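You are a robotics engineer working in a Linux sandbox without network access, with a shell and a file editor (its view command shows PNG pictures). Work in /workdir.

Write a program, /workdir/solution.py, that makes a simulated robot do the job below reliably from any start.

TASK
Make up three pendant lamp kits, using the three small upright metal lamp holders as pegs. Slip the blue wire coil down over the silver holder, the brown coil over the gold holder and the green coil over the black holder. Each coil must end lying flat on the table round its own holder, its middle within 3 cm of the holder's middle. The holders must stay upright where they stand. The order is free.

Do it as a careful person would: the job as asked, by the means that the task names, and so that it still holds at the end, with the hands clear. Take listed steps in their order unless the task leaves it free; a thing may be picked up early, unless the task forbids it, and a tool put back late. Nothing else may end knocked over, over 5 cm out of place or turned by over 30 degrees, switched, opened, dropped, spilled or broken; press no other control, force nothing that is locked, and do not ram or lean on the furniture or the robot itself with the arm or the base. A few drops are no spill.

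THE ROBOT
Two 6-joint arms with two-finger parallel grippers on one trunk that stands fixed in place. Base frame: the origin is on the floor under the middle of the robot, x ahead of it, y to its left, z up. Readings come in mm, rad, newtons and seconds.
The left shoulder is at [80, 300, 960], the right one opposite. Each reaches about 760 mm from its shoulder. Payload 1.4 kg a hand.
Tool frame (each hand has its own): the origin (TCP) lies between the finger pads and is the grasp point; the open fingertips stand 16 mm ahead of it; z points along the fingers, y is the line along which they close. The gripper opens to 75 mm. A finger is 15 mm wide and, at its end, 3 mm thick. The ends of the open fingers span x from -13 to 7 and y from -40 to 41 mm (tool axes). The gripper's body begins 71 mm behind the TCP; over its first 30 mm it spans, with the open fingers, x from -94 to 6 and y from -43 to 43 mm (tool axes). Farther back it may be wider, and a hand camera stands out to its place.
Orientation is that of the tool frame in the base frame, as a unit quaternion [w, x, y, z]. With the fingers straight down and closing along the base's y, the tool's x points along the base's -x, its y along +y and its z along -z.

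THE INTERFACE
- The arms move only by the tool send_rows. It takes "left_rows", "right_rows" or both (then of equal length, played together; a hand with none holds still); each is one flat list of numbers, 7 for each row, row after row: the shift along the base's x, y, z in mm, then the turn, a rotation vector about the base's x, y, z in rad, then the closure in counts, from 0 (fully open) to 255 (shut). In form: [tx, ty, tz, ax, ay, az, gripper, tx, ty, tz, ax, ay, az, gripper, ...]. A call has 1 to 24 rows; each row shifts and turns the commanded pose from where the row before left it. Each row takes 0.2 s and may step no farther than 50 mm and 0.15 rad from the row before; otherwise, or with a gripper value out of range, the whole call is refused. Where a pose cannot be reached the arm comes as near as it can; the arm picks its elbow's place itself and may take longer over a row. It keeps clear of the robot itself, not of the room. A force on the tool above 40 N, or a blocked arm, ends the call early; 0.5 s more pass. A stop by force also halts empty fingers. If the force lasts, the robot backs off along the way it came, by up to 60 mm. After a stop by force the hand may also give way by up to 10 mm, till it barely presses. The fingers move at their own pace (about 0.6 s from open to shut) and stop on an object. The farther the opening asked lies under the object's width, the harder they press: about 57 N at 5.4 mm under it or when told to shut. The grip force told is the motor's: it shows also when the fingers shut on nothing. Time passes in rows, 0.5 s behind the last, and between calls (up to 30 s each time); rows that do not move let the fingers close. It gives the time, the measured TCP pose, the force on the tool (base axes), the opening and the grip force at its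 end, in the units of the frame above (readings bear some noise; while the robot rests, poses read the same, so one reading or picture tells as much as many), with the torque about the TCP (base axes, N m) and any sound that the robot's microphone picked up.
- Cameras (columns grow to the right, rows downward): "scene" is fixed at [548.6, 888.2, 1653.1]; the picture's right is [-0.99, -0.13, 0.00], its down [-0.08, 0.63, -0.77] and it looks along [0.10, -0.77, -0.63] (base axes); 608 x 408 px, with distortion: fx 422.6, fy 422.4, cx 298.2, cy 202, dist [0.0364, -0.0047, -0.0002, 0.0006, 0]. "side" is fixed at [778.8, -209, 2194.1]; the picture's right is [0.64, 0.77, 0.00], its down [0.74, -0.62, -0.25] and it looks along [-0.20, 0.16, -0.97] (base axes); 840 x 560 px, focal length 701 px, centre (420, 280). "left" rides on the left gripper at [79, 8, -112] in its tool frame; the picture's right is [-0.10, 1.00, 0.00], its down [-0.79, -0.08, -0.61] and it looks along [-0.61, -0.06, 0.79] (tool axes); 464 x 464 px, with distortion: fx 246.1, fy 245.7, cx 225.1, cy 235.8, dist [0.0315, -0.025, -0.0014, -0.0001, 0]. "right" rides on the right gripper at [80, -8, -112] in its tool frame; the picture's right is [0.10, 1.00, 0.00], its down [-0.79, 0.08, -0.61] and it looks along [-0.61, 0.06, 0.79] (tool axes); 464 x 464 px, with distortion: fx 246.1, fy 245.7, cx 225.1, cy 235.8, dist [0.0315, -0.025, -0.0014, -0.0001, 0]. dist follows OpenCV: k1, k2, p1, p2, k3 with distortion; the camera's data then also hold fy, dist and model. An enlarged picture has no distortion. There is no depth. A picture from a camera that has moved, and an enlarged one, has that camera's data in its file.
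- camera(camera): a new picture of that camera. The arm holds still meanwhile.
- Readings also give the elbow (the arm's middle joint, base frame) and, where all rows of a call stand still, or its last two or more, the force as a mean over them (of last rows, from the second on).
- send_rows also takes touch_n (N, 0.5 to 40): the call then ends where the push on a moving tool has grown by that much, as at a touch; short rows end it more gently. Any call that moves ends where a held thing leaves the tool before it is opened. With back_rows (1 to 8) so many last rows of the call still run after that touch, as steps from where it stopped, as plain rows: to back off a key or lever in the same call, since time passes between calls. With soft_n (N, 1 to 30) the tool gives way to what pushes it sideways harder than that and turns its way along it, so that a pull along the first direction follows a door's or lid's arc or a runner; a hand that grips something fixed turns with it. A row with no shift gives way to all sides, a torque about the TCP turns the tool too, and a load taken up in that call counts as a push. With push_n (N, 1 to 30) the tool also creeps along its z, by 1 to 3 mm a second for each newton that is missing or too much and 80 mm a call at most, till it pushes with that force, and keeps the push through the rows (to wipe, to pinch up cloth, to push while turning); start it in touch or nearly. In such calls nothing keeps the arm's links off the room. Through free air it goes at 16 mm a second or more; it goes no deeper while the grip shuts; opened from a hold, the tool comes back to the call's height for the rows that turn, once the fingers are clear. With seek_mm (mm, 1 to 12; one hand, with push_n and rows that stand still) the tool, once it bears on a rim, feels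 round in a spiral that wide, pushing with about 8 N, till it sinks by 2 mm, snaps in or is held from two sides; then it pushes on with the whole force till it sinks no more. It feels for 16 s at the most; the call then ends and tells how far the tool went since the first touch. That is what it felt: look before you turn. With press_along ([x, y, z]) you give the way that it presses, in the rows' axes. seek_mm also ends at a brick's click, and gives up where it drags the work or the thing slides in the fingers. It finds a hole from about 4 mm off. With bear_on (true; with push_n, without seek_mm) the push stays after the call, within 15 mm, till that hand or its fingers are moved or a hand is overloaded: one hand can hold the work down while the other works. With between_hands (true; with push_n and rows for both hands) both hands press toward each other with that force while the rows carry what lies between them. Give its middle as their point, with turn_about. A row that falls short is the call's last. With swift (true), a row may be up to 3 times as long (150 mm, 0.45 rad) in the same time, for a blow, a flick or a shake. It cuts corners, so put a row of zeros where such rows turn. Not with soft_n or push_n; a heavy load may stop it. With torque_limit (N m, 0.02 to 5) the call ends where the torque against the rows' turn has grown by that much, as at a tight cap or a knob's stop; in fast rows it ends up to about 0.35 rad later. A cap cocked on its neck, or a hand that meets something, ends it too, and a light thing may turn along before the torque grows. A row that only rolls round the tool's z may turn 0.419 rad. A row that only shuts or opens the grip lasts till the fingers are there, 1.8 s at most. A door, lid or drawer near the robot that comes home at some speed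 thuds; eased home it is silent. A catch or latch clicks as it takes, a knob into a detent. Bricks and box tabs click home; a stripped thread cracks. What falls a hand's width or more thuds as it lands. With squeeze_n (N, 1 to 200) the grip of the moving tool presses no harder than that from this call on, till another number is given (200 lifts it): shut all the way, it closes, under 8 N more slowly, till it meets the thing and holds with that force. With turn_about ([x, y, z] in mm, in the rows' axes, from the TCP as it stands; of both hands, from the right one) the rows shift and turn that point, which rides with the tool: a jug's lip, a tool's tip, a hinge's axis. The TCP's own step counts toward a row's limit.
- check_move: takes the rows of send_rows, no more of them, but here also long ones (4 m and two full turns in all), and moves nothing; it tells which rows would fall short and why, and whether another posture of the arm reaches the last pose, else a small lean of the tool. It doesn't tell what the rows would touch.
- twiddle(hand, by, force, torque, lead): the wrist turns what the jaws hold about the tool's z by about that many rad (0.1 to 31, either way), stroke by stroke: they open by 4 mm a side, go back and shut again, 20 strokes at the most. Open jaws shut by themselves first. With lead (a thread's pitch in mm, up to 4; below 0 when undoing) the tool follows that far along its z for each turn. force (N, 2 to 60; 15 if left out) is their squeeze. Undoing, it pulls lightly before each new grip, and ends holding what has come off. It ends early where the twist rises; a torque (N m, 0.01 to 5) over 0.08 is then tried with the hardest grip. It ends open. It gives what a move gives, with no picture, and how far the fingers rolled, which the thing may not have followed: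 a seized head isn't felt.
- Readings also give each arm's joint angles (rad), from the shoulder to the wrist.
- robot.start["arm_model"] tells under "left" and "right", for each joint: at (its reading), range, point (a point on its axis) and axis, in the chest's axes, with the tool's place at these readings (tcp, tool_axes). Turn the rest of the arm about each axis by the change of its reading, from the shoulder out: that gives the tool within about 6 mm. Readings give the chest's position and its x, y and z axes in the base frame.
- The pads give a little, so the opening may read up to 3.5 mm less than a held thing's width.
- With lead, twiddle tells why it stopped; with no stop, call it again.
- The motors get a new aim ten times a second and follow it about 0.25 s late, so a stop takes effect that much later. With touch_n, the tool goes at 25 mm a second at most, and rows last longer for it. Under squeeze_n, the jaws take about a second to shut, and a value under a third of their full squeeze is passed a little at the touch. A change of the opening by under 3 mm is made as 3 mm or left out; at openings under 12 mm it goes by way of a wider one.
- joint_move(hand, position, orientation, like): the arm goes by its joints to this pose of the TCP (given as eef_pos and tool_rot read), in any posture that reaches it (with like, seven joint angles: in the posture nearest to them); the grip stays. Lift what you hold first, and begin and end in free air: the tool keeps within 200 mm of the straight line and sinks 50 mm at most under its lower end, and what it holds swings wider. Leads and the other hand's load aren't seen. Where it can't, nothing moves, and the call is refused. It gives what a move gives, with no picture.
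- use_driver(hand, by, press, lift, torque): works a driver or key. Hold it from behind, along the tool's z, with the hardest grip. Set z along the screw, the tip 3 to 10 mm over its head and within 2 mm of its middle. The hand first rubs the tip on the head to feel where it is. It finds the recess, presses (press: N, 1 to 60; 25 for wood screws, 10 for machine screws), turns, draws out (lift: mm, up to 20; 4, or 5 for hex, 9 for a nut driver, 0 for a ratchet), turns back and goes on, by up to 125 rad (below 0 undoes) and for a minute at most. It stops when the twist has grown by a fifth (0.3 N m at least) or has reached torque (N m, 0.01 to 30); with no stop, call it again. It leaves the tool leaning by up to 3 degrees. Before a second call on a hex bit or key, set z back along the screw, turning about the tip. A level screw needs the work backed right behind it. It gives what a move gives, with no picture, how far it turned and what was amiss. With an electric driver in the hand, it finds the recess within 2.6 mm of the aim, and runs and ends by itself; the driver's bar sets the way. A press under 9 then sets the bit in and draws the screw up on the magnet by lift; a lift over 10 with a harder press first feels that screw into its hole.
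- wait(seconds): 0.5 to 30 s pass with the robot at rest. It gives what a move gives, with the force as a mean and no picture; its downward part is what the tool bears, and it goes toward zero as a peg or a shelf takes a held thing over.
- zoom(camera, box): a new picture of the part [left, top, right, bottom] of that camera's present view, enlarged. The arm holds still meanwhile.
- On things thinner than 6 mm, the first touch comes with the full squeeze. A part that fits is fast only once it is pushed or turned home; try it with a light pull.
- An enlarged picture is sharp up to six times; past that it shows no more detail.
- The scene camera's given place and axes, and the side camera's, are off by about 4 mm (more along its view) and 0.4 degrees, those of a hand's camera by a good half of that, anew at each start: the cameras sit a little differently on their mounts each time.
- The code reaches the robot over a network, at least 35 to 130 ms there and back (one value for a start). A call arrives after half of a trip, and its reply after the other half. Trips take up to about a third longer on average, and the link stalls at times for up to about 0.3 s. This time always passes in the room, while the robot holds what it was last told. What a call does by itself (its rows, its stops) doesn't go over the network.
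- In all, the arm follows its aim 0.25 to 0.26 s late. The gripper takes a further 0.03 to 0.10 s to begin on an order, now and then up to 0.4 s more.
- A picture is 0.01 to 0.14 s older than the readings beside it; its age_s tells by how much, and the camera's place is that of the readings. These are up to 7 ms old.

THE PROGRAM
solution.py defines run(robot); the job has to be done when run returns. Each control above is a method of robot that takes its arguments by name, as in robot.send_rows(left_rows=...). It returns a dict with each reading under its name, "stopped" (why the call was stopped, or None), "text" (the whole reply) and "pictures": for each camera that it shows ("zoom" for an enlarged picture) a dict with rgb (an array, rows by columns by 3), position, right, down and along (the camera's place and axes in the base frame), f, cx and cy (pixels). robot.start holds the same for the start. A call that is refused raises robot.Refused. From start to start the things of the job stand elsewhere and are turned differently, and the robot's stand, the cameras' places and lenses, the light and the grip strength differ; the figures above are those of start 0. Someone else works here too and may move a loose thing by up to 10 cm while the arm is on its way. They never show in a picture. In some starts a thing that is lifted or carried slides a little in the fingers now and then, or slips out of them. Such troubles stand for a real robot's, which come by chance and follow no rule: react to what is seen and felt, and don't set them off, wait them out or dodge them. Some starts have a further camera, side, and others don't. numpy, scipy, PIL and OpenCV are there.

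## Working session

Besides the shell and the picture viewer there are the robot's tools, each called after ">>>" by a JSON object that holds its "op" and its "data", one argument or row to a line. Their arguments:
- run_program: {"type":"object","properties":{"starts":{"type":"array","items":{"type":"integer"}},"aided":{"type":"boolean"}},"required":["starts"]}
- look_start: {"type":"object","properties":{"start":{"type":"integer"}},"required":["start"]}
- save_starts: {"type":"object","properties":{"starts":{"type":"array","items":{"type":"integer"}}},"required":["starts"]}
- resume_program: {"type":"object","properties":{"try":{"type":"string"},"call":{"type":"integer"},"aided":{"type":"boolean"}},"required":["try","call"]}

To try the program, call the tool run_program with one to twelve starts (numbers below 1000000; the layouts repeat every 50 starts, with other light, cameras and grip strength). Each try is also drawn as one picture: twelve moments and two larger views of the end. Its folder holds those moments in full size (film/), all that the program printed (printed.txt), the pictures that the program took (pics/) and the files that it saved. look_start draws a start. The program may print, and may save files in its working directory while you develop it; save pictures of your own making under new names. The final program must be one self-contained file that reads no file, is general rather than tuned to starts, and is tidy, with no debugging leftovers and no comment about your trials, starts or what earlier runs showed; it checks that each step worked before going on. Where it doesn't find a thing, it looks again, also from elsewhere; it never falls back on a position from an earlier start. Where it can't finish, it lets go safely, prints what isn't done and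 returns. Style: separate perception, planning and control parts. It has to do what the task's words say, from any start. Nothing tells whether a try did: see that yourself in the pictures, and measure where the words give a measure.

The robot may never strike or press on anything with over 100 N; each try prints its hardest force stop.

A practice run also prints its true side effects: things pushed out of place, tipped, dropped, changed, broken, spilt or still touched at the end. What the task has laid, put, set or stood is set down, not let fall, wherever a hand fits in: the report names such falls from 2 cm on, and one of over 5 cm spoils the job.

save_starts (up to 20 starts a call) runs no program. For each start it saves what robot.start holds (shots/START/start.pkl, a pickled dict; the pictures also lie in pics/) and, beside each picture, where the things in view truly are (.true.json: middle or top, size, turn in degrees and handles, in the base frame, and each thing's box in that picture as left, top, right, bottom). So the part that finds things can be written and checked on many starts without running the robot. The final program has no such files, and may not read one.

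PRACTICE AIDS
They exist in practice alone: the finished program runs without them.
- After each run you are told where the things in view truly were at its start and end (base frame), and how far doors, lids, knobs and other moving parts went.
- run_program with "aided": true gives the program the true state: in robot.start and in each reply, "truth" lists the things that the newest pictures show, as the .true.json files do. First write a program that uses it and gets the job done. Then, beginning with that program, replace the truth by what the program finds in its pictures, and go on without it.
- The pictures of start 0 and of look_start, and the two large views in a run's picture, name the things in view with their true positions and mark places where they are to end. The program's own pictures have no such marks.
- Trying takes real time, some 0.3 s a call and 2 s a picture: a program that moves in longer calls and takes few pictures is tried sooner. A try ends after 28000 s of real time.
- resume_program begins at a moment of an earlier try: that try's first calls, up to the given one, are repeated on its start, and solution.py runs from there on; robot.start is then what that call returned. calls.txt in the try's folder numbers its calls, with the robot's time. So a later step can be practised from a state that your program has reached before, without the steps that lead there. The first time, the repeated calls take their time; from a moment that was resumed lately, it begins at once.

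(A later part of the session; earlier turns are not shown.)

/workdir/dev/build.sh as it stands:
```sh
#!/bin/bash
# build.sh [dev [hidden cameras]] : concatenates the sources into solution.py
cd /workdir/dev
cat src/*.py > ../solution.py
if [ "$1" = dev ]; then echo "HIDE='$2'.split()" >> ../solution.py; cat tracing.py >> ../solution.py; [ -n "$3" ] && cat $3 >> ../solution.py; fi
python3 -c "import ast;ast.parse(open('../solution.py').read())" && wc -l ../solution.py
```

```bash
cd /workdir; cat dev/src/30_planning.py
```

```text
# =============================================================================
# Planning
# =============================================================================
# A "frame" rides on a coil: its origin is the foot, the lower outer edge under the grip; x points to
# the coil's middle and z along its axis. Its heading is the azimuth of x, its tilt the rise of x.

OPEN_GAP = 58.0          # finger gaps: to straddle the wall, holding it, and to leave it
HELD_GAP = 24.0
LEAVE_GAP = 46.0
FINGERTIP = 16.0         # how far the fingers reach beyond the TCP
PAD = np.array([-8.0, 0.0, -14.0])      # in tool axes: the middle of where the fingers bear on the wall
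CARRY_HEIGHT = 26.0      # of the coil's foot over the table
EASY_REACH = 520.0       # up to this far from the shoulder, a coil is easily picked up
NEAREST_X = 430.0        # no coil is set down nearer to the table's front edge
IMPOSSIBLE = 1000.0      # a cost from here on rules a move out

COIL_IN_FRAME = Ring(np.array([COIL_OUTER, 0.0, COIL_HALF]), UP)
COIL_SURFACE = np.concatenate([
    COIL_IN_FRAME.centre + radius * level(np.arange(20) * np.pi / 10) + (COIL_CORNER - COIL_HALF) * UP
    for radius in (COIL_MID - COIL_WALL + COIL_CORNER, COIL_OUTER - COIL_CORNER)])


# ---- the arm ----------------------------------------------------------------

class Chain:
    """An arm's kinematics: a yaw joint, three pitch joints, a sideways swing and a roll."""

    def __init__(self, start, name):
        model, moving = start["arm_model"][name], [0, 1, 3, 4, 5, 6]
        chest = np.array(start["chest position"])
        pivots = np.array(model["point"])[moving] + chest
        tool = Pose(np.array(model["tcp"]) + chest, np.array(model["tool_axes"]).T)
        in_tool = tool.inverse().points(pivots)
        self.root = np.array([*pivots[0, :2], pivots[1, 2]])
        self.offset = np.linalg.norm(pivots[1] - self.root)
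        self.upper, self.fore = np.linalg.norm(np.diff(pivots[1:4], axis=0), axis=1)
        self.wrist = np.array([in_tool[5, 0], 0.0, in_tool[4, 2]])
        self.link = in_tool[4, 2] - in_tool[3, 2]
        angles = self.solve(tool)[0]
        signs = np.sign(dot(self.place(angles)[2], np.array(model["axis"])[moving]))
        travel = np.array(model["range"])[moving].T - np.array(model["at"])[moving]
        self.lowest, self.highest = np.sort(angles + signs * travel, axis=0)
        self.lowest[2] = max(self.lowest[2], 0.1)

    def solve(self, tool):
        """The joint angles for the tool's pose(s), and how much farther the arm could stretch."""
        wrist, x, z = tool.point(self.wrist) - self.root, tool.R[..., 0], tool.R[..., 2]
        yaw = azimuth_of(wrist)
        ahead = level(yaw)
        pitch = np.arctan2(-z[..., 2], dot(z, ahead))
        swing = np.arcsin(np.clip(dot(z, np.cross(UP, ahead)), -1, 1))
        out = dot(wrist, ahead) - self.offset - self.link * np.cos(pitch)
        rise = wrist[..., 2] + self.link * np.sin(pitch)
        span = np.hypot(out, rise)
        bend = np.arccos(np.clip((span ** 2 - self.upper ** 2 - self.fore ** 2) / (2 * self.upper * self.fore), -1, 1))
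        shoulder = np.arctan2(-rise, out) - np.arctan2(self.fore * np.sin(bend), self.upper + self.fore * np.cos(bend))
        under = -ahead * np.sin(pitch)[..., None] - UP * np.cos(pitch)[..., None]
        roll = np.arctan2(dot(np.cross(under, x), z), dot(under, x))
        angles = np.stack([yaw, shoulder, bend, pitch - shoulder - bend, swing, roll], -1)
        return angles, self.upper + self.fore - span

    def place(self, angles):
        """The tool's pose at these angles, and a point on each joint's axis and its direction."""
        ahead, left = level(angles[0]), level(angles[0] + np.pi / 2)
        pitches = np.cumsum([0, *angles[1:4], np.pi / 2])
        ways = np.outer(np.cos(pitches), ahead) - np.outer(np.sin(pitches), UP)
        lengths = np.array([[self.offset], [self.upper], [self.fore], [self.link], [0.0]])
        pivots = np.vstack([self.root, self.root + np.cumsum(lengths * ways, axis=0)])
        z = ways[3] * np.cos(angles[4]) + left * np.sin(angles[4])
        x = turn(z * angles[5]) @ ways[4]
        at_wrist = Pose.from_axes(pivots[5], x, np.cross(z, x))
        tool = Pose(at_wrist.point(-self.wrist), at_wrist.R)
        return tool, pivots, np.array([UP, left, left, left, -ways[4], z])


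class Arm:
    """An arm's chain, and how its tool truly lies against what the motors read."""

    def __init__(self, start, name):
        self.name = name
        self.chain = Chain(start, name)
        self.pivot = self.chain.wrist - self.chain.link * UP     # in tool axes: about where the arm gives most
        self.shift, self.skew = np.zeros(3), np.eye(3)
        self.failed_headings = {colour: [] for colour in KITS}

    def truly(self, read):
        R = self.skew @ read.R
        return Pose(read.point(self.pivot) + self.shift - R @ self.pivot, R)

    def as_read(self, tool):
        R = self.skew.T @ tool.R
        return Pose(tool.point(self.pivot) - self.shift - R @ self.pivot, R)

    def calibrate(self, read, tool):
        self.shift, self.skew = tool.point(self.pivot) - read.point(self.pivot), tool.R @ read.R.T

    def angles(self, tool):
        return self.chain.solve(self.as_read(tool))[0]

    def bearing(self, point):
        return azimuth_of(point - self.chain.root)

    def raised_pose(self, bearing, radius, height, lean=0.0):
        """The hand over the table at this bearing and distance from the shoulder, leaning outward."""
        p = self.chain.root * [1, 1, 0] + radius * level(bearing) + (TABLE_Z + height) * UP
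        return Pose.from_axes(p, -level(bearing) * np.cos(lean) - UP * np.sin(lean), level(bearing + np.pi / 2))

    def rest_pose(self):
        return self.raised_pose(np.sign(self.chain.root[1]) * 25 * DEG, 200.0, 130.0)

    def lookout_poses(self):
        inward = -np.sign(self.chain.root[1])
        return [self.raised_pose(inward * 20 * DEG, 260.0, 235.0, 30 * DEG),
                self.raised_pose(0.0, 340.0, 250.0, 38 * DEG)]

    def distance(self, points):
        return np.linalg.norm((points - self.chain.root)[..., :2], axis=-1)

    def strain(self, tools):
        """The cost of coming near the end of the reach or of a joint's travel."""
        angles, slack = self.chain.solve(self.as_read(tools))
        travel = np.minimum(angles - self.chain.lowest, self.chain.highest - angles)
        return 3 * shortfall(slack, 50.0, 8.0) + shortfall(travel.min(axis=-1), 14 * DEG, 4 * DEG)


# ---- costs ------------------------------------------------------------------

def shortfall(value, ample, least):
    """0 where the value is ample, 1 at the least that will do, impossible below that."""
    lack = np.clip((ample - value) / (ample - least), 0, 3)
    return lack ** 2 + IMPOSSIBLE * (lack > 1)


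def gripper_points(gap):
    """Points on the gripper's surface, in tool axes: on the fingers, and on all behind them."""
    fingers = [(x, side * (gap / 2 + 3 + 22 * back), 16 - 80 * back)
               for back in np.linspace(0, 1, 5) for side in (-1, 1) for x in (7, -3 - 38 * back, -13 - 77 * back)]
    body = [(x, y, z) for x in (6, -27, -60, -94) for y in (-43, 0, 43) for z in (-71, -101)]
    motor = [(-44 + x, y, z) for x, y, _ in 32 * level(np.arange(6) * np.pi / 3) for z in (-135, -170)]
    stalk = [(x, y, -122) for x in (25, 50) for y in (-12, 12)]
    camera = [(x, y, z) for x in (74, 100) for y in (-20, 20) for z in (-108, -134)]
    return np.array(fingers), np.array(body + motor + stalk + camera)


def clutter_cost(world, points):
    """The cost of coming near clutter. It rules nothing out, as places hidden from the cameras look like clutter."""
    return np.clip(1 - world.clutter.clearance(points).min(axis=-1) / 25, 0, 2) ** 2


def hand_cost(arm, tools, gap, world, colour):
    """The cost of the tool's poses; the fingers may touch the coil of that colour."""
    fingers, body = (tools.points(points) for points in gripper_points(gap))
    points = np.concatenate([fingers, body], axis=-2)
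    room = world.clearance(points, colour).min(axis=-1)
    headroom = body[..., 2].min(axis=-1) - TABLE_Z
    return (arm.strain(tools) + 2 * shortfall(room, 25.0, 2.0) + shortfall(headroom, 25.0, 3.0)
            + clutter_cost(world, points))


def held_cost(arm, frames, grip, world, colour):
    """The cost of holding the coil at these frames."""
    surface = frames.points(COIL_SURFACE)
    room = world.clearance(surface, colour).min(axis=-1) - COIL_CORNER
    return (hand_cost(arm, frames @ grip, HELD_GAP, world, colour) + 2 * shortfall(room, 22.0, 1.0)
            + clutter_cost(world, surface))


def lying_room(places, world, colour, but_holder=None):
    """How far the coil would be from the other coils and the holders if it lay at these places."""
    return world.clearance(places * [1, 1, 0] + (TABLE_Z + COIL_HALF) * UP, colour, but_holder) - COIL_REACH


def spot_cost(arm, places, world, colour):
    """The cost of leaving the coil at these places, to pick it up again."""
    room = np.minimum(lying_room(places, world, colour), world.clutter.distance(places) - COIL_REACH)
    too_far = np.maximum(arm.distance(places) - EASY_REACH, 0)
    return 5 * np.clip(1 - room / 30, 0, 2) ** 2 + (too_far / 70) ** 2 + IMPOSSIBLE * (places[..., 0] < NEAREST_X)


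def grid(*values):
    """Every combination of the values, as flat arrays."""
    return [axis.ravel() for axis in np.meshgrid(*values, indexing="ij")]


# ---- frames and grips -------------------------------------------------------

def frame_on(ring, way):
    """The frame on this ring whose x axis is nearest to the given way(s)."""
    x = unit(way - dot(way, ring.normal)[..., None] * ring.normal)
    return Pose.from_axes(ring.centre - COIL_OUTER * x - COIL_HALF * ring.normal, x, np.cross(ring.normal, x))


def frame_at(foot, heading, tilt):
    x = level(heading) * np.cos(tilt)[..., None] + UP * np.sin(tilt)[..., None]
    return Pose.from_axes(foot, x, level(heading + np.pi / 2))


def heading_of(frames):
    return azimuth_of(frames.R[..., 0])


def laid_flat(frames):
    """Where the coil's middle comes to lie when it sinks flat about its foot."""
    return frames.p + COIL_OUTER * level(heading_of(frames))


def grip_pose(side, lean, cant=0.0):
    """The tool in the frame. Its fingers straddle the wall down to the table, lean along it and cant across it."""
    across, down = np.array([np.cos(cant), 0.0, np.sin(cant)]), np.array([np.sin(cant), 0.0, -np.cos(cant)])
    y, z = side * across, down * np.cos(lean) - np.array([0.0, side * np.sin(lean), 0.0])
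    x = np.cross(y, z)
    p = (across @ [COIL_WALL, 0.0, COIL_HALF]) * across - FINGERTIP * down
    p[1] = -PAD @ [x[1], y[1], z[1]]
    return Pose.from_axes(p, x, y)


def grip_of(hold):
    """The tool in the frame of a coil that lies like this in the tool's axes."""
    return frame_on(hold, np.array([0.0, np.sign(hold.centre[1]), 0.0])).inverse()


def is_shallow(grip):
    """Whether the fingertips reach less than halfway down the wall."""
    return grip.point([0.0, 0.0, FINGERTIP])[2] > COIL_HALF


def lifted(poses):
    return poses.shifted(CARRY_HEIGHT * UP)


def withdrawn(tools):
    """Where the hand comes from before it grips, and goes to after it lets go."""
    return tools.shifted(40 * UP - 40 * tools.R[..., 2])


# ---- setting a coil down ----------------------------------------------------

@dataclass(frozen=True)
class Hook:
    """How the coil goes over its holder. Each field may be a batch."""
    heading: np.ndarray
    tilt: np.ndarray
    depth: np.ndarray        # from the coil's foot to the holder's middle: along the heading
    aside: np.ndarray        # and to the left of it

    def __getitem__(self, index):
        return Hook(self.heading[index], self.tilt[index], self.depth[index], self.aside[index])

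    def frame(self, holder, height, short=0.0):
        reach = ((self.depth + short)[..., None] * level(self.heading)
                 + self.aside[..., None] * level(self.heading + np.pi / 2))
        return frame_at(holder - reach + height * UP, self.heading, self.tilt)

    def before(self, holder):
        return self.frame(holder, CARRY_HEIGHT + 4, 45.0)

    def over(self, holder):
        return self.frame(holder, CARRY_HEIGHT)

    def down(self, holder):
        return self.frame(holder, 0.0)


def swing_room(frames, holder):
    """By how much the coil's inside clears the holder as it sinks flat about its foot."""
    rim = HOLDER_RADIUS * level(np.arange(16) * np.pi / 8)
    outline = holder + np.concatenate([rim, rim + HOLDER_HEIGHT * UP]) - frames.p[..., None, :] * [1, 1, 0]
    heading = heading_of(frames)[..., None]
    ahead = np.hypot(dot(outline, level(heading)), outline[..., 2] - TABLE_Z)
    across = dot(outline, level(heading + np.pi / 2))
    return COIL_MID - COIL_WALL - np.hypot(ahead - COIL_OUTER, across).max(axis=-1)


def best_seats(headings, world, colour):
    """For each heading: the best depth and aside, which lay the coil clear of its neighbours, and their cost."""
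    holder = world.holders[colour]
    depths, asides = grid(np.arange(68.0, 89.0, 2), np.arange(-18.0, 19.0, 3))
    frames = Hook(*np.broadcast_arrays(headings[:, None], 0.0, depths, asides)).down(holder)
    middles = laid_flat(frames)
    crowding = np.clip(COIL_REACH + 4 - world.clutter.distance(middles), 0, 60)
    costs = (2 * shortfall(swing_room(frames, holder), 18.0, 4.0) + (crowding / 11) ** 2
             + 2 * shortfall(lying_room(middles, world, colour, colour), 10.0, -12.0)
             + (np.linalg.norm(middles - holder, axis=-1) / 25) ** 2)
    best = costs.argmin(axis=1)
    return depths[best], asides[best], costs.min(axis=1)


def hook_options(arm, world, colour):
    """All ways for this arm to hook the coil over its holder, and what they cost whatever the grip."""
    sideways = np.arange(-64, 65, 8) * DEG
    headings = arm.bearing(world.holders[colour]) + sideways
    depths, asides, costs = best_seats(headings, world, colour)
    k, tilts = grid(np.arange(len(headings)), np.arange(32, 61, 4) * DEG)
    return (Hook(headings[k], tilts, depths[k], asides[k]),
            costs[k] + 0.3 * (sideways[k] / (45 * DEG)) ** 2 + ((tilts - 30 * DEG) / (15 * DEG)) ** 2)


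def hook_costs(arm, hooks, grip, world, colour):
    holder = world.holders[colour]
    opened = hooks.down(holder) @ grip
    return np.max([hand_cost(arm, hooks.before(holder) @ grip, HELD_GAP, world, colour),
                   hand_cost(arm, hooks.over(holder) @ grip, HELD_GAP, world, colour),
                   hand_cost(arm, opened, LEAVE_GAP, world, colour),
                   hand_cost(arm, withdrawn(opened), LEAVE_GAP, world, colour)], axis=0)


@dataclass(frozen=True)
class Carry:
    cost: float
    hook: Hook
    frames: list             # waypoints up to just before the holder


def plan_route(arm, start, hook, grip, world, colour):
    """The lowest clear way for the held coil from its present frame to the hook."""
    goal, heading, tilt = hook.before(world.holders[colour]), heading_of(start), np.arcsin(start.R[2, 0])
    routes = []
    for height, back, first_tilt in zip(*grid((CARRY_HEIGHT + 4, 55.0, 90.0), (0.0, 35.0), (tilt, hook.tilt))):
        foot = np.array([*start.p[:2], TABLE_Z + height]) - back * level(heading)
        frames = [frame_at(foot, heading, first_tilt), goal.shifted((foot[2] - goal.p[2]) * UP), goal]
        path = Pose.stack(interpolate([start, *frames], 20.0, 10 * DEG)[1:])
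        detour = (height - CARRY_HEIGHT) / 50 + back / 150 + abs(first_tilt - tilt) / 4
        routes.append(Carry(held_cost(arm, path, grip, world, colour).max() + detour, hook, frames))
    return min(routes, key=lambda route: route.cost)


def turning_cost(a, b):
    return 0.4 * (wrap(a - b) / (60 * DEG)) ** 2


def plan_carry(arm, start, grip, world, colour):
    """The best way to bring the held coil from its present frame to its holder."""
    hooks, costs = hook_options(arm, world, colour)
    costs = costs + hook_costs(arm, hooks, grip, world, colour) + turning_cost(hooks.heading, heading_of(start))
    carries = []
    for k in np.argsort(costs)[:5]:
        route = plan_route(arm, start, hooks[k], grip, world, colour)
        carries.append(replace(route, cost=route.cost + costs[k]))
    return min(carries, key=lambda carry: carry.cost)


def plan_put_down(arm, start, grip, world, colour):
    """The held coil's way, up as need be and then straight back, to over a place where it can be laid down clear."""
    heading, backs, ways = heading_of(start), np.arange(0.0, 240.0, 15), []
    for height in np.maximum(start.p[2] - TABLE_Z, (0.0, CARRY_HEIGHT, HOLDER_HEIGHT + 20)):
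        feet = np.array([*start.p[:2], TABLE_Z + height]) - backs[:, None] * level(heading)
        frames = frame_at(feet, np.full_like(backs, heading), np.full_like(backs, np.arcsin(start.R[2, 0])))
        going = np.maximum.accumulate(held_cost(arm, frames, grip, world, colour))
        going += IMPOSSIBLE * (backs > 0) * (height < CARRY_HEIGHT / 2)
        costs = going + spot_cost(arm, laid_flat(frames), world, colour) + backs / 200 + height / 100
        ways.append((costs.min(), [frames[0], frames[np.argmin(costs)]]))
    return min(ways, key=lambda way: way[0])[1]


# ---- taking hold of a coil --------------------------------------------------

@dataclass(frozen=True)
class Pick:
    """How to take a coil: to carry it to its holder or, given a goal (from the holder's foot), to slide it there."""
    cost: float
    arm: Arm
    colour: str
    heading: float
    grip: Pose
    goal: np.ndarray = None

    def tool(self, ring):
        return frame_on(ring, level(self.heading)) @ self.grip


def bulge_cost(headings, tie):
    """The cost of gripping near a bulge of the wall, off which the coil would roll aside when it is let go."""
    from_flat = wrap(8 * (headings - tie) + np.pi) / 8
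    return (from_flat / (10 * DEG)) ** 2


def pick_headings(arm, world, colour):
    """The headings at which this arm might grip the coil, and their costs. Those that have failed cost more."""
    tie = world.ties[colour]
    headings = tie + np.arange(48) * 7.5 * DEG
    headings = wrap(headings[np.abs(wrap(headings - arm.bearing(world.coils[colour].centre))) < 120 * DEG])
    failures = np.exp(-(wrap(headings[:, None] - arm.failed_headings[colour]) / (20 * DEG)) ** 2).sum(axis=1)
    return headings, bulge_cost(headings, tie) + failures


def pick_costs(arm, tools, world, colour):
    return np.max([hand_cost(arm, pose, OPEN_GAP, world, colour) for pose in (tools, withdrawn(tools))], axis=0)


def plan_pick(arm, world, colour):
    """The best grip to carry this coil by, judged by the whole way to its holder."""
    ring, options = world.coils[colour], []
    headings, gripping = pick_headings(arm, world, colour)
    hooks, seating = hook_options(arm, world, colour)
    for side, lean in zip(*grid((-1, 1), np.arange(0, 41, 8) * DEG)):
        grip = grip_pose(side, lean)
        taking = pick_costs(arm, frame_on(ring, level(headings)) @ grip, world, colour) + gripping
        if taking.min() < IMPOSSIBLE:
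            hooking = seating + hook_costs(arm, hooks, grip, world, colour)
            costs = taking[:, None] + hooking + turning_cost(headings[:, None], hooks.heading)
            i, k = np.unravel_index(np.argmin(costs), costs.shape)
            options.append((costs[i, k] + (lean / (30 * DEG)) ** 2, headings[i], grip, hooks[k]))
    picks = []
    for cost, heading, grip, hook in sorted(options, key=lambda option: option[0])[:5]:
        route = plan_route(arm, lifted(frame_on(ring, level(heading))), hook, grip, world, colour)
        picks.append(Pick(cost + route.cost, arm, colour, heading, grip))
    return cheapest(picks)


def better_seat(world, colour):
    """The way that a coil round its holder has to slide to lie well inside the tolerance and off any clutter."""
    radii, azimuths = grid(np.arange(0.0, 22.0, 3), np.arange(36) * 10 * DEG)
    places = world.holders[colour] + radii[:, None] * level(azimuths)
    costs = 0.02 * radii ** 2 - np.minimum(world.clutter.distance(places), COIL_REACH + 15)
    way = (places[np.argmin(costs)] - world.coils[colour].centre) * [1, 1, 0]
    return way if np.linalg.norm(way) > 4 else None


def way_nearer(arm, world, colour):
    """A clear way to slide the coil to where it is easier to pick up."""
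    centre = world.coils[colour].centre
    lengths, azimuths = np.arange(0.0, 220.0, 15), arm.bearing(centre) + np.arange(100, 261, 10) * DEG
    ways = lengths[:, None, None] * level(azimuths)
    room = lying_room(centre + ways, world, colour)
    blocked = np.minimum.accumulate(room, axis=0) < min(room[0, 0] - 1, 6.0)
    costs = spot_cost(arm, centre + ways, world, colour) + IMPOSSIBLE * blocked + lengths[:, None] / 300
    way = ways[np.unravel_index(np.argmin(costs), costs.shape)]
    return way if way.any() else None


def plan_slide(arm, world, colour):
    """The best grip to slide this coil by, and where to."""
    ring, picks = world.coils[colour], []
    way = better_seat(world, colour) if world.encircles(colour) else way_nearer(arm, world, colour)
    if way is None or ring.tilt > 15 * DEG:
        return None
    headings, gripping = pick_headings(arm, world, colour)
    askew = 1 + np.cos(headings - azimuth_of(way))
    for side, lean, cant in zip(*grid((-1, 1), np.arange(0, 50, 12) * DEG, np.arange(0, 31, 10) * DEG)):
        grip = grip_pose(side, lean, cant)
        tools = frame_on(ring, level(headings)) @ grip
        costs = (pick_costs(arm, tools, world, colour) + pick_costs(arm, tools.shifted(way), world, colour)
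                 + gripping / 2 + 3 * askew + (lean / (30 * DEG)) ** 2 + (cant / (20 * DEG)) ** 2)
        best = np.argmin(costs)
        picks.append(Pick(costs[best], arm, colour, headings[best], grip, ring.centre + way - world.holders[colour]))
    return cheapest(picks)


def cheapest(picks):
    return min((pick for pick in picks if pick and pick.cost < IMPOSSIBLE), key=lambda pick: pick.cost, default=None)


def plan_move(arms, world, colour):
    """What to do next with this coil: carry it to its holder or, where that isn't needed or possible, slide it."""
    carrying = None if world.encircles(colour) else cheapest(plan_pick(arm, world, colour) for arm in arms)
    return carrying or cheapest(plan_slide(arm, world, colour) for arm in arms)


# ---- moving the empty hand --------------------------------------------------

def plan_transit(arm, start, goal, world):
    """Tool poses along even turns of the joints, by way of raised poses where the direct way is tight."""
    def path_through(waypoints):
        angles = [arm.angles(pose) for pose in waypoints]
        steps = [np.linspace(a, b, int(np.abs(b - a).max() / 0.08) + 2)[1:] for a, b in zip(angles, angles[1:])]
        return [arm.truly(arm.chain.place(step)[0]) for step in np.concatenate(steps)]

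    def cost(path):
        points = Pose.stack(path).points(np.concatenate(gripper_points(OPEN_GAP)))
        room = np.minimum(world.clearance(points), points[..., 2] - TABLE_Z - HOLDER_HEIGHT / 2).min(axis=-1)
        return shortfall(room, 45.0, 0.0).sum() + 0.02 * len(path)

    near, far = (arm.raised_pose(arm.bearing(pose.p), 340.0, 190.0, 15 * DEG) for pose in (start, goal))
    return min((path_through([start, *via, goal]) for via in ([], [near], [far], [near, far])), key=cost)
```

```bash
cd /workdir; cat dev/src/40_control.py dev/src/50_job.py; cat dev/tracing.py
```

```text
# =============================================================================
# Control
# =============================================================================

# How far each joint yields to the coil's weight, per mm of its lever.
YIELD = np.array([0.0, 3.6, 4.7, 25.0, 25.0, 25.0]) * DEG / 1000
MAX_TRIM = np.array([3.0, 3.5, 3.5, 6.0, 6.0, 8.0]) * DEG
MAX_LEAD = 58.0          # if the command gets much farther ahead of the tool, the arm counts as blocked
MAX_ROWS = 24            # in one call

FIRM, GENTLE = 200.0, 15.0       # squeezes, in N: to carry a coil and to slide it


class Hand:
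    """Moves one arm's tool to true poses, making up for the give of its joints."""

    def __init__(self, robot, name):
        self.robot, self.name = robot, name
        self.arm = Arm(robot.start, name)
        self._take_readings(robot.start)
        self.mount = self.read.inverse() @ picture_pose(robot.start["pictures"][name])
        self.command = self.read
        self.closure = 0
        self.trim = np.zeros(6)
        self.hold = None         # the gripped coil's ring in tool axes
        self.laden = False       # whether the arm bears that coil

    # ---- what it knows ----

    @property
    def pose(self):
        return self.arm.truly(self.read)

    @property
    def camera_pose(self):
        return self.pose @ self.mount

    @property
    def lead(self):
        return self.command.p - self.read.p

    @property
    def grips(self):
        return self.closure == 255 and self.gap > COIL_WALL

    @property
    def coil(self):
        return self.hold.moved(self.pose)

    @property
    def grip(self):
        return grip_of(self.hold)

    @property
    def frame(self):
        return self.pose @ self.grip.inverse()

    def holds_fast(self):
        """Whether the coil is in the fingers. If they read slack, it is sliding: feel whether they catch it."""
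        if self.grips and self.squeeze < 3:
            self.set_fingers([0.0], pause=3)
        return self.grips

    def look(self):
        return self.camera().look()

    def camera(self):
        return Camera(self.robot, self.name, self.camera_pose)

    def take_hold(self, ring):
        self.hold = ring.moved(self.pose.inverse())

    def correct(self, motion):
        """Take in that the tool is off from where it was believed to be by this motion, if it can be that far off."""
        tool = motion @ self.pose
        if tool.is_near(self.read, 45.0, 12 * DEG):
            self.arm.calibrate(self.read, tool)

    def start_afresh(self):
        """Drop the corrections at rest, where the tool is as it is told to be whatever a stop did to the command."""
        self.arm.calibrate(self.read, self.read)
        if not self.command.is_near(self.read, 12.0, 4 * DEG):
            self.command = self.read

    # ---- moving the tool ----

    def follow(self, tools, propped=0.0):
        """Go through the poses. Propped is the share of the coil's weight that its foot then bears."""
        shares = np.broadcast_to(propped, len(tools))
        self._play([self._command_for(tool, share) for tool, share in zip(tools, shares)])

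    def nudge(self, way):
        """Shift the command as it is, so that the arm goes on bearing and pressing as it does."""
        self._play(interpolate([self.command, self.command.shifted(way)], 8.0, 1.0))

    def glide(self, goal, step=12.0):
        self.follow(interpolate([self.pose, goal], step, 4 * DEG))

    def settle(self, goal, within=3.0):
        """Trim the command till the readings show the tool at the goal."""
        for _ in range(4):
            if self.pose.is_near(goal, within, 2 * DEG) or np.linalg.norm(self.lead) > MAX_LEAD:
                return
            lag = self.arm.angles(goal) - self.arm.angles(self.pose)
            self.trim = np.clip(self.trim + 0.8 * lag, -MAX_TRIM, MAX_TRIM)
            self.follow([goal])

    def move(self, goal, within=3.0):
        self.glide(goal)
        self.settle(goal, within)

    def untrim(self):
        self.trim = np.zeros(6)

    def lift(self):
        """Take the coil's weight over from the table, and raise it to the height at which it is carried."""
        start = self.pose
        goal = start.shifted(np.clip(CARRY_HEIGHT + TABLE_Z - self.frame.p[2], 12.0, CARRY_HEIGHT) * UP)
        self.laden = True
        self.untrim()
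        rising = [start.shifted((goal.p - start.p) * share) for share in (0, 0, 0, 1 / 3, 2 / 3, 1)]
        self.follow(rising, propped=[1, 0.6, 0.3, 0, 0, 0])
        self.settle(goal, within=6.0)

    def lower(self, tool):
        """Go down to the pose at which the coil's foot stands, and hand its weight over to the table."""
        sunk = tool.shifted(-4 * UP)
        self.glide(sunk, step=6.0)
        self.follow([sunk] * 4, propped=[0.2, 0.4, 0.6, 0.8])

    # ---- moving the fingers ----

    def set_fingers(self, gaps, pause=0, **options):
        """Bring the fingers to each of the gaps in turn, with so many rows of rest after each."""
        closures = [int(round(255 * (1 - min(gap, 75) / 75))) for gap in gaps]
        self.closure = closures[-1]
        self._send([[0.0] * 6 + [closure] for closure in closures for _ in range(1 + pause)], **options)

    def close(self, squeeze):
        self.set_fingers([0.0], pause=1 if squeeze == FIRM else 5, squeeze_n=squeeze)

    def release(self):
        """Part the fingers; little by little if they grip, so that a standing coil sinks flat between them."""
        gaps = np.arange(self.gap - 3, max(LEAVE_GAP, self.gap + 12) + 1.5, 3.1) if self.grips else [OPEN_GAP]
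        for _ in range(4):
            with suppress(Stopped):
                self.set_fingers([gap for gap in gaps if gap > self.gap - 4] or [self.gap], pause=2)
                break
        self.hold, self.laden = None, False
        self.untrim()

    # ---- the link to the robot ----

    def _command_for(self, tool, propped):
        chain, angles = self.arm.chain, self.arm.angles(tool)
        if self.laden:
            placed, pivots, axes = chain.place(angles)
            lever = placed.point(self.hold.centre) - pivots
            lever -= propped * (placed.point(self.grip.inverse().p) - pivots)
            angles = angles - YIELD * dot(axes, np.cross(lever, -UP))
        return chain.place(np.clip(angles + self.trim, chain.lowest + DEG, chain.highest - DEG))[0]

    def _play(self, commands):
        steps = (45.0, 0.14) if self.hold is None else (16.0, 0.06)
        poses = [self.command] + interpolate([self.command, *commands], *steps)
        self.command = poses[-1]
        self._send([[*(b.p - a.p), *rotvec(b.R @ a.R.T), self.closure] for a, b in zip(poses, poses[1:])], rest=3)

    def _send(self, rows, rest=0, **options):
        """Send the rows. Each call ends with so many rows of rest, in which the trailing arm catches up."""
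        for first in range(0, len(rows), MAX_ROWS - rest):
            part = rows[first:first + MAX_ROWS - rest] + [[0.0] * 6 + [self.closure]] * rest
            flat = [float(value) for row in part for value in row]
            try:
                reply = self.robot.send_rows(**{f"{self.name}_rows": flat}, **options)
                self._take_readings(reply)
                reason = reply["stopped"]
            except self.robot.Refused as refusal:
                reason = f"refused: {refusal}"
            if reason:
                self.command = self.read
                self.untrim()
                raise Stopped(reason)

    def _take_readings(self, reply):
        w, x, y, z = reply[f"{self.name}_tool_rot"]
        self.read = Pose(np.array(reply[f"{self.name}_eef_pos"], float), Rotation.from_quat([x, y, z, w]).as_matrix())
        self.gap, self.squeeze = reply[f"{self.name}_finger_gap"], reply[f"{self.name}_grasp_force"]


# =============================================================================
# The job
# =============================================================================

ATTEMPTS = 12            # how often each coil may be taken hold of


class Job:
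    def __init__(self, robot):
        self.hands = {name: Hand(robot, name) for name in ("left", "right")}
        self.tracker = Tracker(robot)
        self.world = self.tracker.world
        self.attempts = dict.fromkeys(KITS, 0)

    def run(self):
        for hand in self.hands.values():
            self.park(hand)
        self.tracker.first_look()
        missing = self.find(kit(*KITS))
        while pick := self.next_pick():
            self.attempts[pick.colour] += 1
            self.handle(pick)
            is_last = all(self.world.is_seated(colour) for colour in KITS if colour != pick.colour)
            missing = self.find(kit(*KITS) if is_last else kit(pick.colour) | missing)
        for colour, finish in KITS.items():
            if kit(colour) & missing:
                print(f"Not done, or not seen to be: the {colour} coil or the {finish} holder is out of sight.")
            elif not self.world.is_seated(colour):
                print(f"Not done: the {colour} coil does not lie flat round the {finish} holder.")

    def find(self, wanted):
        """Measure all that is in view, and look for the wanted things from everywhere. Returns those not found."""
        tracker = self.tracker
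        missing = wanted - tracker.measure(tracker.cameras, KITS)
        if missing:
            missing = tracker.search(tracker.cameras, missing)
        lookouts = [(hand, pose) for hand in self.hands.values() for pose in hand.arm.lookout_poses()]
        places = [place for thing, place in self.world.places().items() if thing in missing]
        for hand, pose in sorted(lookouts, key=lambda lookout: sum(lookout[0].arm.distance(p) for p in places)):
            if not missing:
                break
            with suppress(Stopped):
                self.transit(hand, pose)
                missing = tracker.search(tracker.cameras, missing)
                if missing:
                    missing = tracker.search([hand.camera()], missing)
            self.park(hand)
        for kind, colour in missing:
            if kind == COIL:
                self.world.coils.pop(colour, None)
        return missing

    def next_pick(self):
        """The easiest move that is left to do. Coils that lean on something go first."""
        arms = [hand.arm for hand in self.hands.values()]
        todo = [colour for colour in KITS
                if self.world.knows(colour) and not self.world.is_seated(colour) and self.attempts[colour] < ATTEMPTS]
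        leaning = [colour for colour in todo if self.world.coils[colour].tilt > CLEAR_LEAN]
        return (cheapest(plan_move(arms, self.world, colour) for colour in leaning)
                or cheapest(plan_move(arms, self.world, colour) for colour in todo))

    def handle(self, pick):
        """Carry or slide one coil, and end with the hand empty and out of the way whatever happens."""
        hand, colour = self.hands[pick.arm.name], pick.colour
        try:
            pick = self.take(hand, pick)
            if pick.goal is None:
                self.deliver(hand, colour)
            else:
                self.slide(hand, colour, pick.goal)
        except Setback as setback:
            print(f"A setback with the {colour} coil: {setback}.")
            slipped_out = hand.hold is not None and not hand.grips
            if not slipped_out:
                pick.arm.failed_headings[colour].append(pick.heading)
            if hand.laden and hand.grips:
                self.put_down(hand, colour)
        if hand.hold is not None:
            self.world.coils[colour] = Ring.lying(laid_flat(hand.frame))
        hand.release()
        self.park(hand)

    # ---- with the hand empty ----

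    def transit(self, hand, goal):
        hand.untrim()
        hand.follow(plan_transit(hand.arm, hand.pose, goal, self.world))

    def park(self, hand):
        """Draw the hand clear and bring it to rest beside the trunk."""
        for _ in range(3):
            with suppress(Stopped):
                hand.glide(withdrawn(hand.pose))
                self.transit(hand, hand.arm.rest_pose())
                hand.start_afresh()
                return

    def take(self, hand, pick):
        """Grip the coil's wall, following the coil if it has been moved. Returns the pick as it was made."""
        colour = pick.colour
        hand.set_fingers([OPEN_GAP])
        for _ in range(6):
            expected, tie = self.world.coils[colour], self.world.ties[colour]
            self.transit(hand, withdrawn(pick.tool(expected)))
            self.tracker.sight_coil(hand, colour)
            ring = self.world.coils[colour]
            if not ring.is_near(expected, 25.0, 8 * DEG) or abs(wrap(8 * (self.world.ties[colour] - tie))) > 0.9:
                pick = plan_move([hand.arm], self.world, colour)
                if pick is None:
                    raise Setback("it no longer lies within this arm's reach")
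            elif self.straddle(hand, colour, pick.tool(ring)):
                hand.close(FIRM if pick.goal is None else GENTLE)
                if not hand.grips:
                    raise Setback("the fingers missed its wall")
                hand.take_hold(ring)
                return pick
        raise Setback("the fingers couldn't be set on its wall")

    def straddle(self, hand, colour, tool):
        """Set the open fingers astride the coil's wall; tells whether it was still there."""
        hand.move(withdrawn(tool))
        hand.move(tool.shifted(8 * UP))
        if not self.tracker.confirm_coil(hand, colour):
            hand.glide(withdrawn(hand.pose))
            return False
        hand.settle(tool.shifted(8 * UP), within=4.0)
        hand.follow([tool.shifted(3 * UP), tool.shifted(-2 * UP)])
        return True

    # ---- with a coil in the hand ----

    def deliver(self, hand, colour):
        """Bring the gripped coil over its holder and stand it on its foot there."""
        hand.lift()
        self.tracker.track(hand, colour)
        if is_shallow(hand.grip):
            raise Setback("it slid down in the fingers")
        for _ in range(3):
            if self.hook_on(hand, colour, self.approach(hand, colour)):
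                return
        raise Setback("it couldn't be lined up with its holder")

    def carry(self, hand, colour, frames):
        grip = hand.grip
        hand.follow([frame @ grip for frame in interpolate([hand.frame, *frames], 14.0, 3 * DEG)])
        hand.settle(frames[-1] @ grip, within=5.0)
        self.tracker.track(hand, colour)

    def approach(self, hand, colour):
        """Carry the coil to just before its holder. Returns the hook to go on with."""
        for _ in range(5):
            carry = plan_carry(hand.arm, hand.frame, hand.grip, self.world, colour)
            if carry.cost >= IMPOSSIBLE:
                raise Setback("there is no clear way to its holder with this grip")
            if hand.frame.is_near(carry.frames[-1], 30.0, 15 * DEG):
                return carry.hook
            self.carry(hand, colour, carry.frames)
        raise Setback("it couldn't be brought up to its holder")

    def hook_on(self, hand, colour, hook):
        """Pass the coil's raised side over the holder and stand it on its foot; tells whether it stands right."""
        holders, goal = self.world.holders, laid_flat(hook.down(np.zeros(3)))
        for tolerance in (8.0, 10.0, 13.0):
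            hand.move(hook.over(holders[colour]) @ hand.grip, within=5.0)
            self.tracker.track(hand, colour)
            miss = np.linalg.norm(self.way_to(hand, colour, goal))
            if not tolerance < miss < 30.0:
                break
        if miss > tolerance:
            return False
        hand.lower(hook.down(holders[colour]) @ hand.grip)
        if hand.coil.height < 14.0:
            self.tracker.track(hand, colour, standing=True)
            if (np.linalg.norm(self.way_to(hand, colour, goal)) < 30.0 and self.drag(hand, colour, goal, 5.5) < 12.0
                    and swing_room(hand.frame, holders[colour]) > 3.0):
                return True
        hand.lift()
        self.tracker.track(hand, colour)
        return False

    def slide(self, hand, colour, goal):
        """Move the lying coil to the goal without lifting it."""
        hand.nudge(-3 * UP)
        self.tracker.track(hand, colour, standing=True)
        self.drag(hand, colour, goal, 2.5 if self.world.encircles(colour) else 12.0)
        hand.glide(hand.pose)

    def drag(self, hand, colour, goal, within):
        """Drag the coil over the table toward the goal while it follows. Returns the distance that is left."""
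        for _ in range(6):
            way = self.way_to(hand, colour, goal)
            if np.linalg.norm(way) < within or np.linalg.norm(hand.lead[:2]) > 30.0:
                break
            hand.nudge(0.9 * way)
            self.tracker.track(hand, colour, standing=True)
        return np.linalg.norm(self.way_to(hand, colour, goal))

    def way_to(self, hand, colour, goal):
        """From where the gripped coil would come to lie to the goal, which counts from its holder's foot."""
        return (self.world.holders[colour] + goal - laid_flat(hand.frame)) * [1, 1, 0]

    def put_down(self, hand, colour):
        """Stand a coil that can't be delivered on the table, at a free place if it can be brought to one."""
        for _ in range(4):
            with suppress(Setback):
                if hand.grips:
                    self.carry(hand, colour, plan_put_down(hand.arm, hand.frame, hand.grip, self.world, colour))
                break
        with suppress(Setback):
            hand.lower(hand.pose.shifted(-hand.coil.height * UP))


def run(robot):
    Job(robot).run()


# ======================= development tracing (not part of the final program) =======================
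import pickle as _pk, time as _time, traceback as _tb
np.set_printoptions(precision=1,suppress=True,linewidth=220)
_LOG=[]; _TXT=[]; _S={'job':None,'truth':[],'t':0,'n':0,'tag':''}
def _say(*a): _TXT.append(f"[{_S['n']:3d} {_S['t']:5.1f}] "+' '.join(str(x) for x in a))
def _pack(r):
    r=dict(r); r['pictures']={k:{**p,'rgb':cv2.imencode('.png',np.ascontiguousarray(p['rgb']),[cv2.IMWRITE_PNG_COMPRESSION,1])[1]} for k,p in r.get('pictures',{}).items()}
    return r
def _state():
    j=_S['job']
    if j is None: return None
    ring=lambda r:None if r is None else (r.centre,r.normal)
    return dict(hands={n:dict(read=(h.read.p,h.read.R),pose=(h.pose.p,h.pose.R),hold=ring(h.hold),cmd=(h.command.p,h.command.R),trim=h.trim.copy(),gap=h.gap) for n,h in j.hands.items()},
        coils={c:ring(r) for c,r in j.world.coils.items()},holders=dict(j.world.holders),cams={c.name:(c.pose.p,c.pose.R) for c in j.tracker.cameras},ties=dict(j.world.ties))
class _Robot:
    def __init__(s,r):
        s._r=r; s.start=dict(r.start); s.Refused=r.Refused
        if HIDE: s.start['pictures']={k:v for k,v in r.start['pictures'].items() if k not in HIDE}
        _LOG.append(dict(call='start',kw={},reply=_pack(r.start),state=None,tag=''))
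    def __getattr__(s,name):
        def f(**kw):
            st=_state(); r=getattr(s._r,name)(**kw); _S['n']+=1; _S['t']=r.get('time',_S['t'])
            if r.get('pictures') and 'truth' in r: _S['truth']=r['truth']+_S['truth']
            _LOG.append(dict(call=name,kw=kw,reply=_pack(r),state=st,tag=_S['tag']))
            if r.get('stopped') or 'sound' in r.get('text','').lower() or 'heard' in r.get('text','').lower(): _say('STOP/SOUND',r.get('stopped'),[l for l in r['text'].split('\n') if 'sound' in l.lower() or 'heard' in l.lower()])
            return r
        return f
def _true(name,p):
    c=[o for o in _S['truth'] if o['name']==name and np.linalg.norm(np.array(o['centre'])[:2]-p[:2])<70]
    return c[0] if c else None
def _wrap(cls,name,after=None):
    f=getattr(cls,name)
    def g(self,*a,**k):
        old=_S['tag']
        if cls is Job: _S['job']=self
        if name!='follow': _S['tag']=name
        try: r=f(self,*a,**k)
        except Setback as e:
            if name!='follow': _say(name,'SETBACK',str(e)[:70])
            raise
        finally: _S['tag']=old
        if after: after(self,r,*a,**k)
        return r
    setattr(cls,name,g)
def _rel(self,colour,ring):
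    h=self.world.holders.get(colour); tc=_true('wire coil',ring.centre); th=None if h is None else _true('lamp holder',h)
    s=f'ring {ring.centre} tilt {ring.tilt/DEG:.0f} h {ring.height:.0f}'
    if tc: s+=f" err {ring.centre-tc['centre']} dt {ring.tilt/DEG-tc['tilt']:.0f}"
    if h is not None: s+=f' holder {h[:2]}'
    if tc and th: s+=f" RELERR {(ring.centre-tc['centre']-h+th['centre'])[:2]}"
    return s
def _skew(h): return f'shift {h.arm.shift} skew {rotvec(h.arm.skew)/DEG}'
def _pick(r):
    z=r.grip.R[:,2]; return f'{r.colour} {r.arm.name} cost {r.cost:.1f} heading {r.heading/DEG:.0f} side {np.sign(r.grip.R[0,1]):.0f} lean {abs(np.arcsin(z[1]))/DEG:.0f} cant {np.arctan2(z[0],-z[2])/DEG:.0f} goal {r.goal}'
def _meas(s,r,cams,cols):
    for c in sorted(cols):
        w=s.world
        _say('measure',cams[0].name,c,[k for k,cc in sorted(r) if cc==c],c in w.coils and _rel(s,c,w.coils[c])+f' tie {w.ties[c]/DEG:.0f} hat {w.clutter.distance(w.coils[c].centre):.0f}',w.knows(c) and f'off {w.offset(c):.0f}','SEATED'*bool(w.is_seated(c)))
_wrap(Tracker,'survey',lambda s,r,cams,wanted:_say('survey',cams[0].name,len(wanted),{c:v.centre[:2] for c,v in s.world.coils.items()},{c:v[:2] for c,v in s.world.holders.items()}))
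_wrap(Tracker,'measure',_meas)
_wrap(Job,'next_pick',lambda s,r:r and _say('PICK',_pick(r)))
_wrap(Job,'take',lambda s,r,h,p:_say('TOOK',_pick(r),'gap',h.gap))
_wrap(Tracker,'sight_coil',lambda s,r,h,c:_say('sight',_rel(s,c,s.world.coils[c]),f'tie {s.world.ties[c]/DEG:.0f}',_skew(h)))
_wrap(Tracker,'track',lambda s,r,h,c,standing=False:_say('track'+'*'*standing,_rel(s,c,h.coil),_skew(h),'grip',h.grip.p,h.grip.R[0,2].round(2),'gap',h.gap,f'sl {h.arm.chain.solve(h.command)[1]:.0f}'))
_wrap(Job,'approach',lambda s,r,h,c:_say(f'hook heading {r.heading/DEG:.0f} tilt {r.tilt/DEG:.0f} depth {r.depth:.0f} aside {r.aside:.0f}'))
_wrap(Job,'hook_on',lambda s,r,h,c,k:_say('HOOKED',r,f'room {swing_room(h.frame,s.world.holders[c]):.0f}'))
for _n in('straddle','park','transit','run','slide','put_down','deliver','find'): _wrap(Job,_n)
for _n in('lift','lower','release','close'): _wrap(Hand,_n)
_wrap(Tracker,'confirm_coil')
def _fol(s,r,tools,*a,**k):
    g=tools[-1]; _say('   ',_S['tag'],len(tools),'off',s.pose.p-g.p,'lag',(s.arm.angles(s.pose)-s.arm.angles(g))/DEG,'trim',s.trim/DEG)
_wrap(Hand,'follow',_fol)
_wrap(Hand,'nudge',lambda s,r,w:_say('nudge',w,'lead',s.lead))
_fc=fit_coil
def fit_coil(o,g,hs,ts):
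    r=_fc(o,g,hs,ts)
    if ts<15*DEG and _S['tag']!='survey': _say('      fit',[len(x.rays) for x in o],f'sup {r.support:.2f} mis {r.misfit:.0f}',r.ring.centre-g.centre,f'{angle_between(r.ring.normal,g.normal)/DEG:.1f}')
    return r
_rh=refind_holder
def refind_holder(v,w,c):
    r=_rh(v,w,c); _say('      holder',v.size[0],r and f'{r.finish} {r.score:.2f} {(r.foot-w.holders[c])[:2]}'); return r
_run=run
def run(robot):
    t=_time.process_time()
    try: _run(_Robot(robot))
    except Exception: _say(_tb.format_exc()); print('CRASH',_tb.format_exc()[-300:])
    finally:
        _say(f'cpu {_time.process_time()-t:.0f}')
        _pk.dump(_LOG,open('log.pkl','wb')); open('trace.txt','w').write('\n'.join(_TXT)+'\n')
```

```bash
cd /workdir; dev/build.sh dev; cp -r dev/src dev/src_v3a
```

```text
1804 ../solution.py
```

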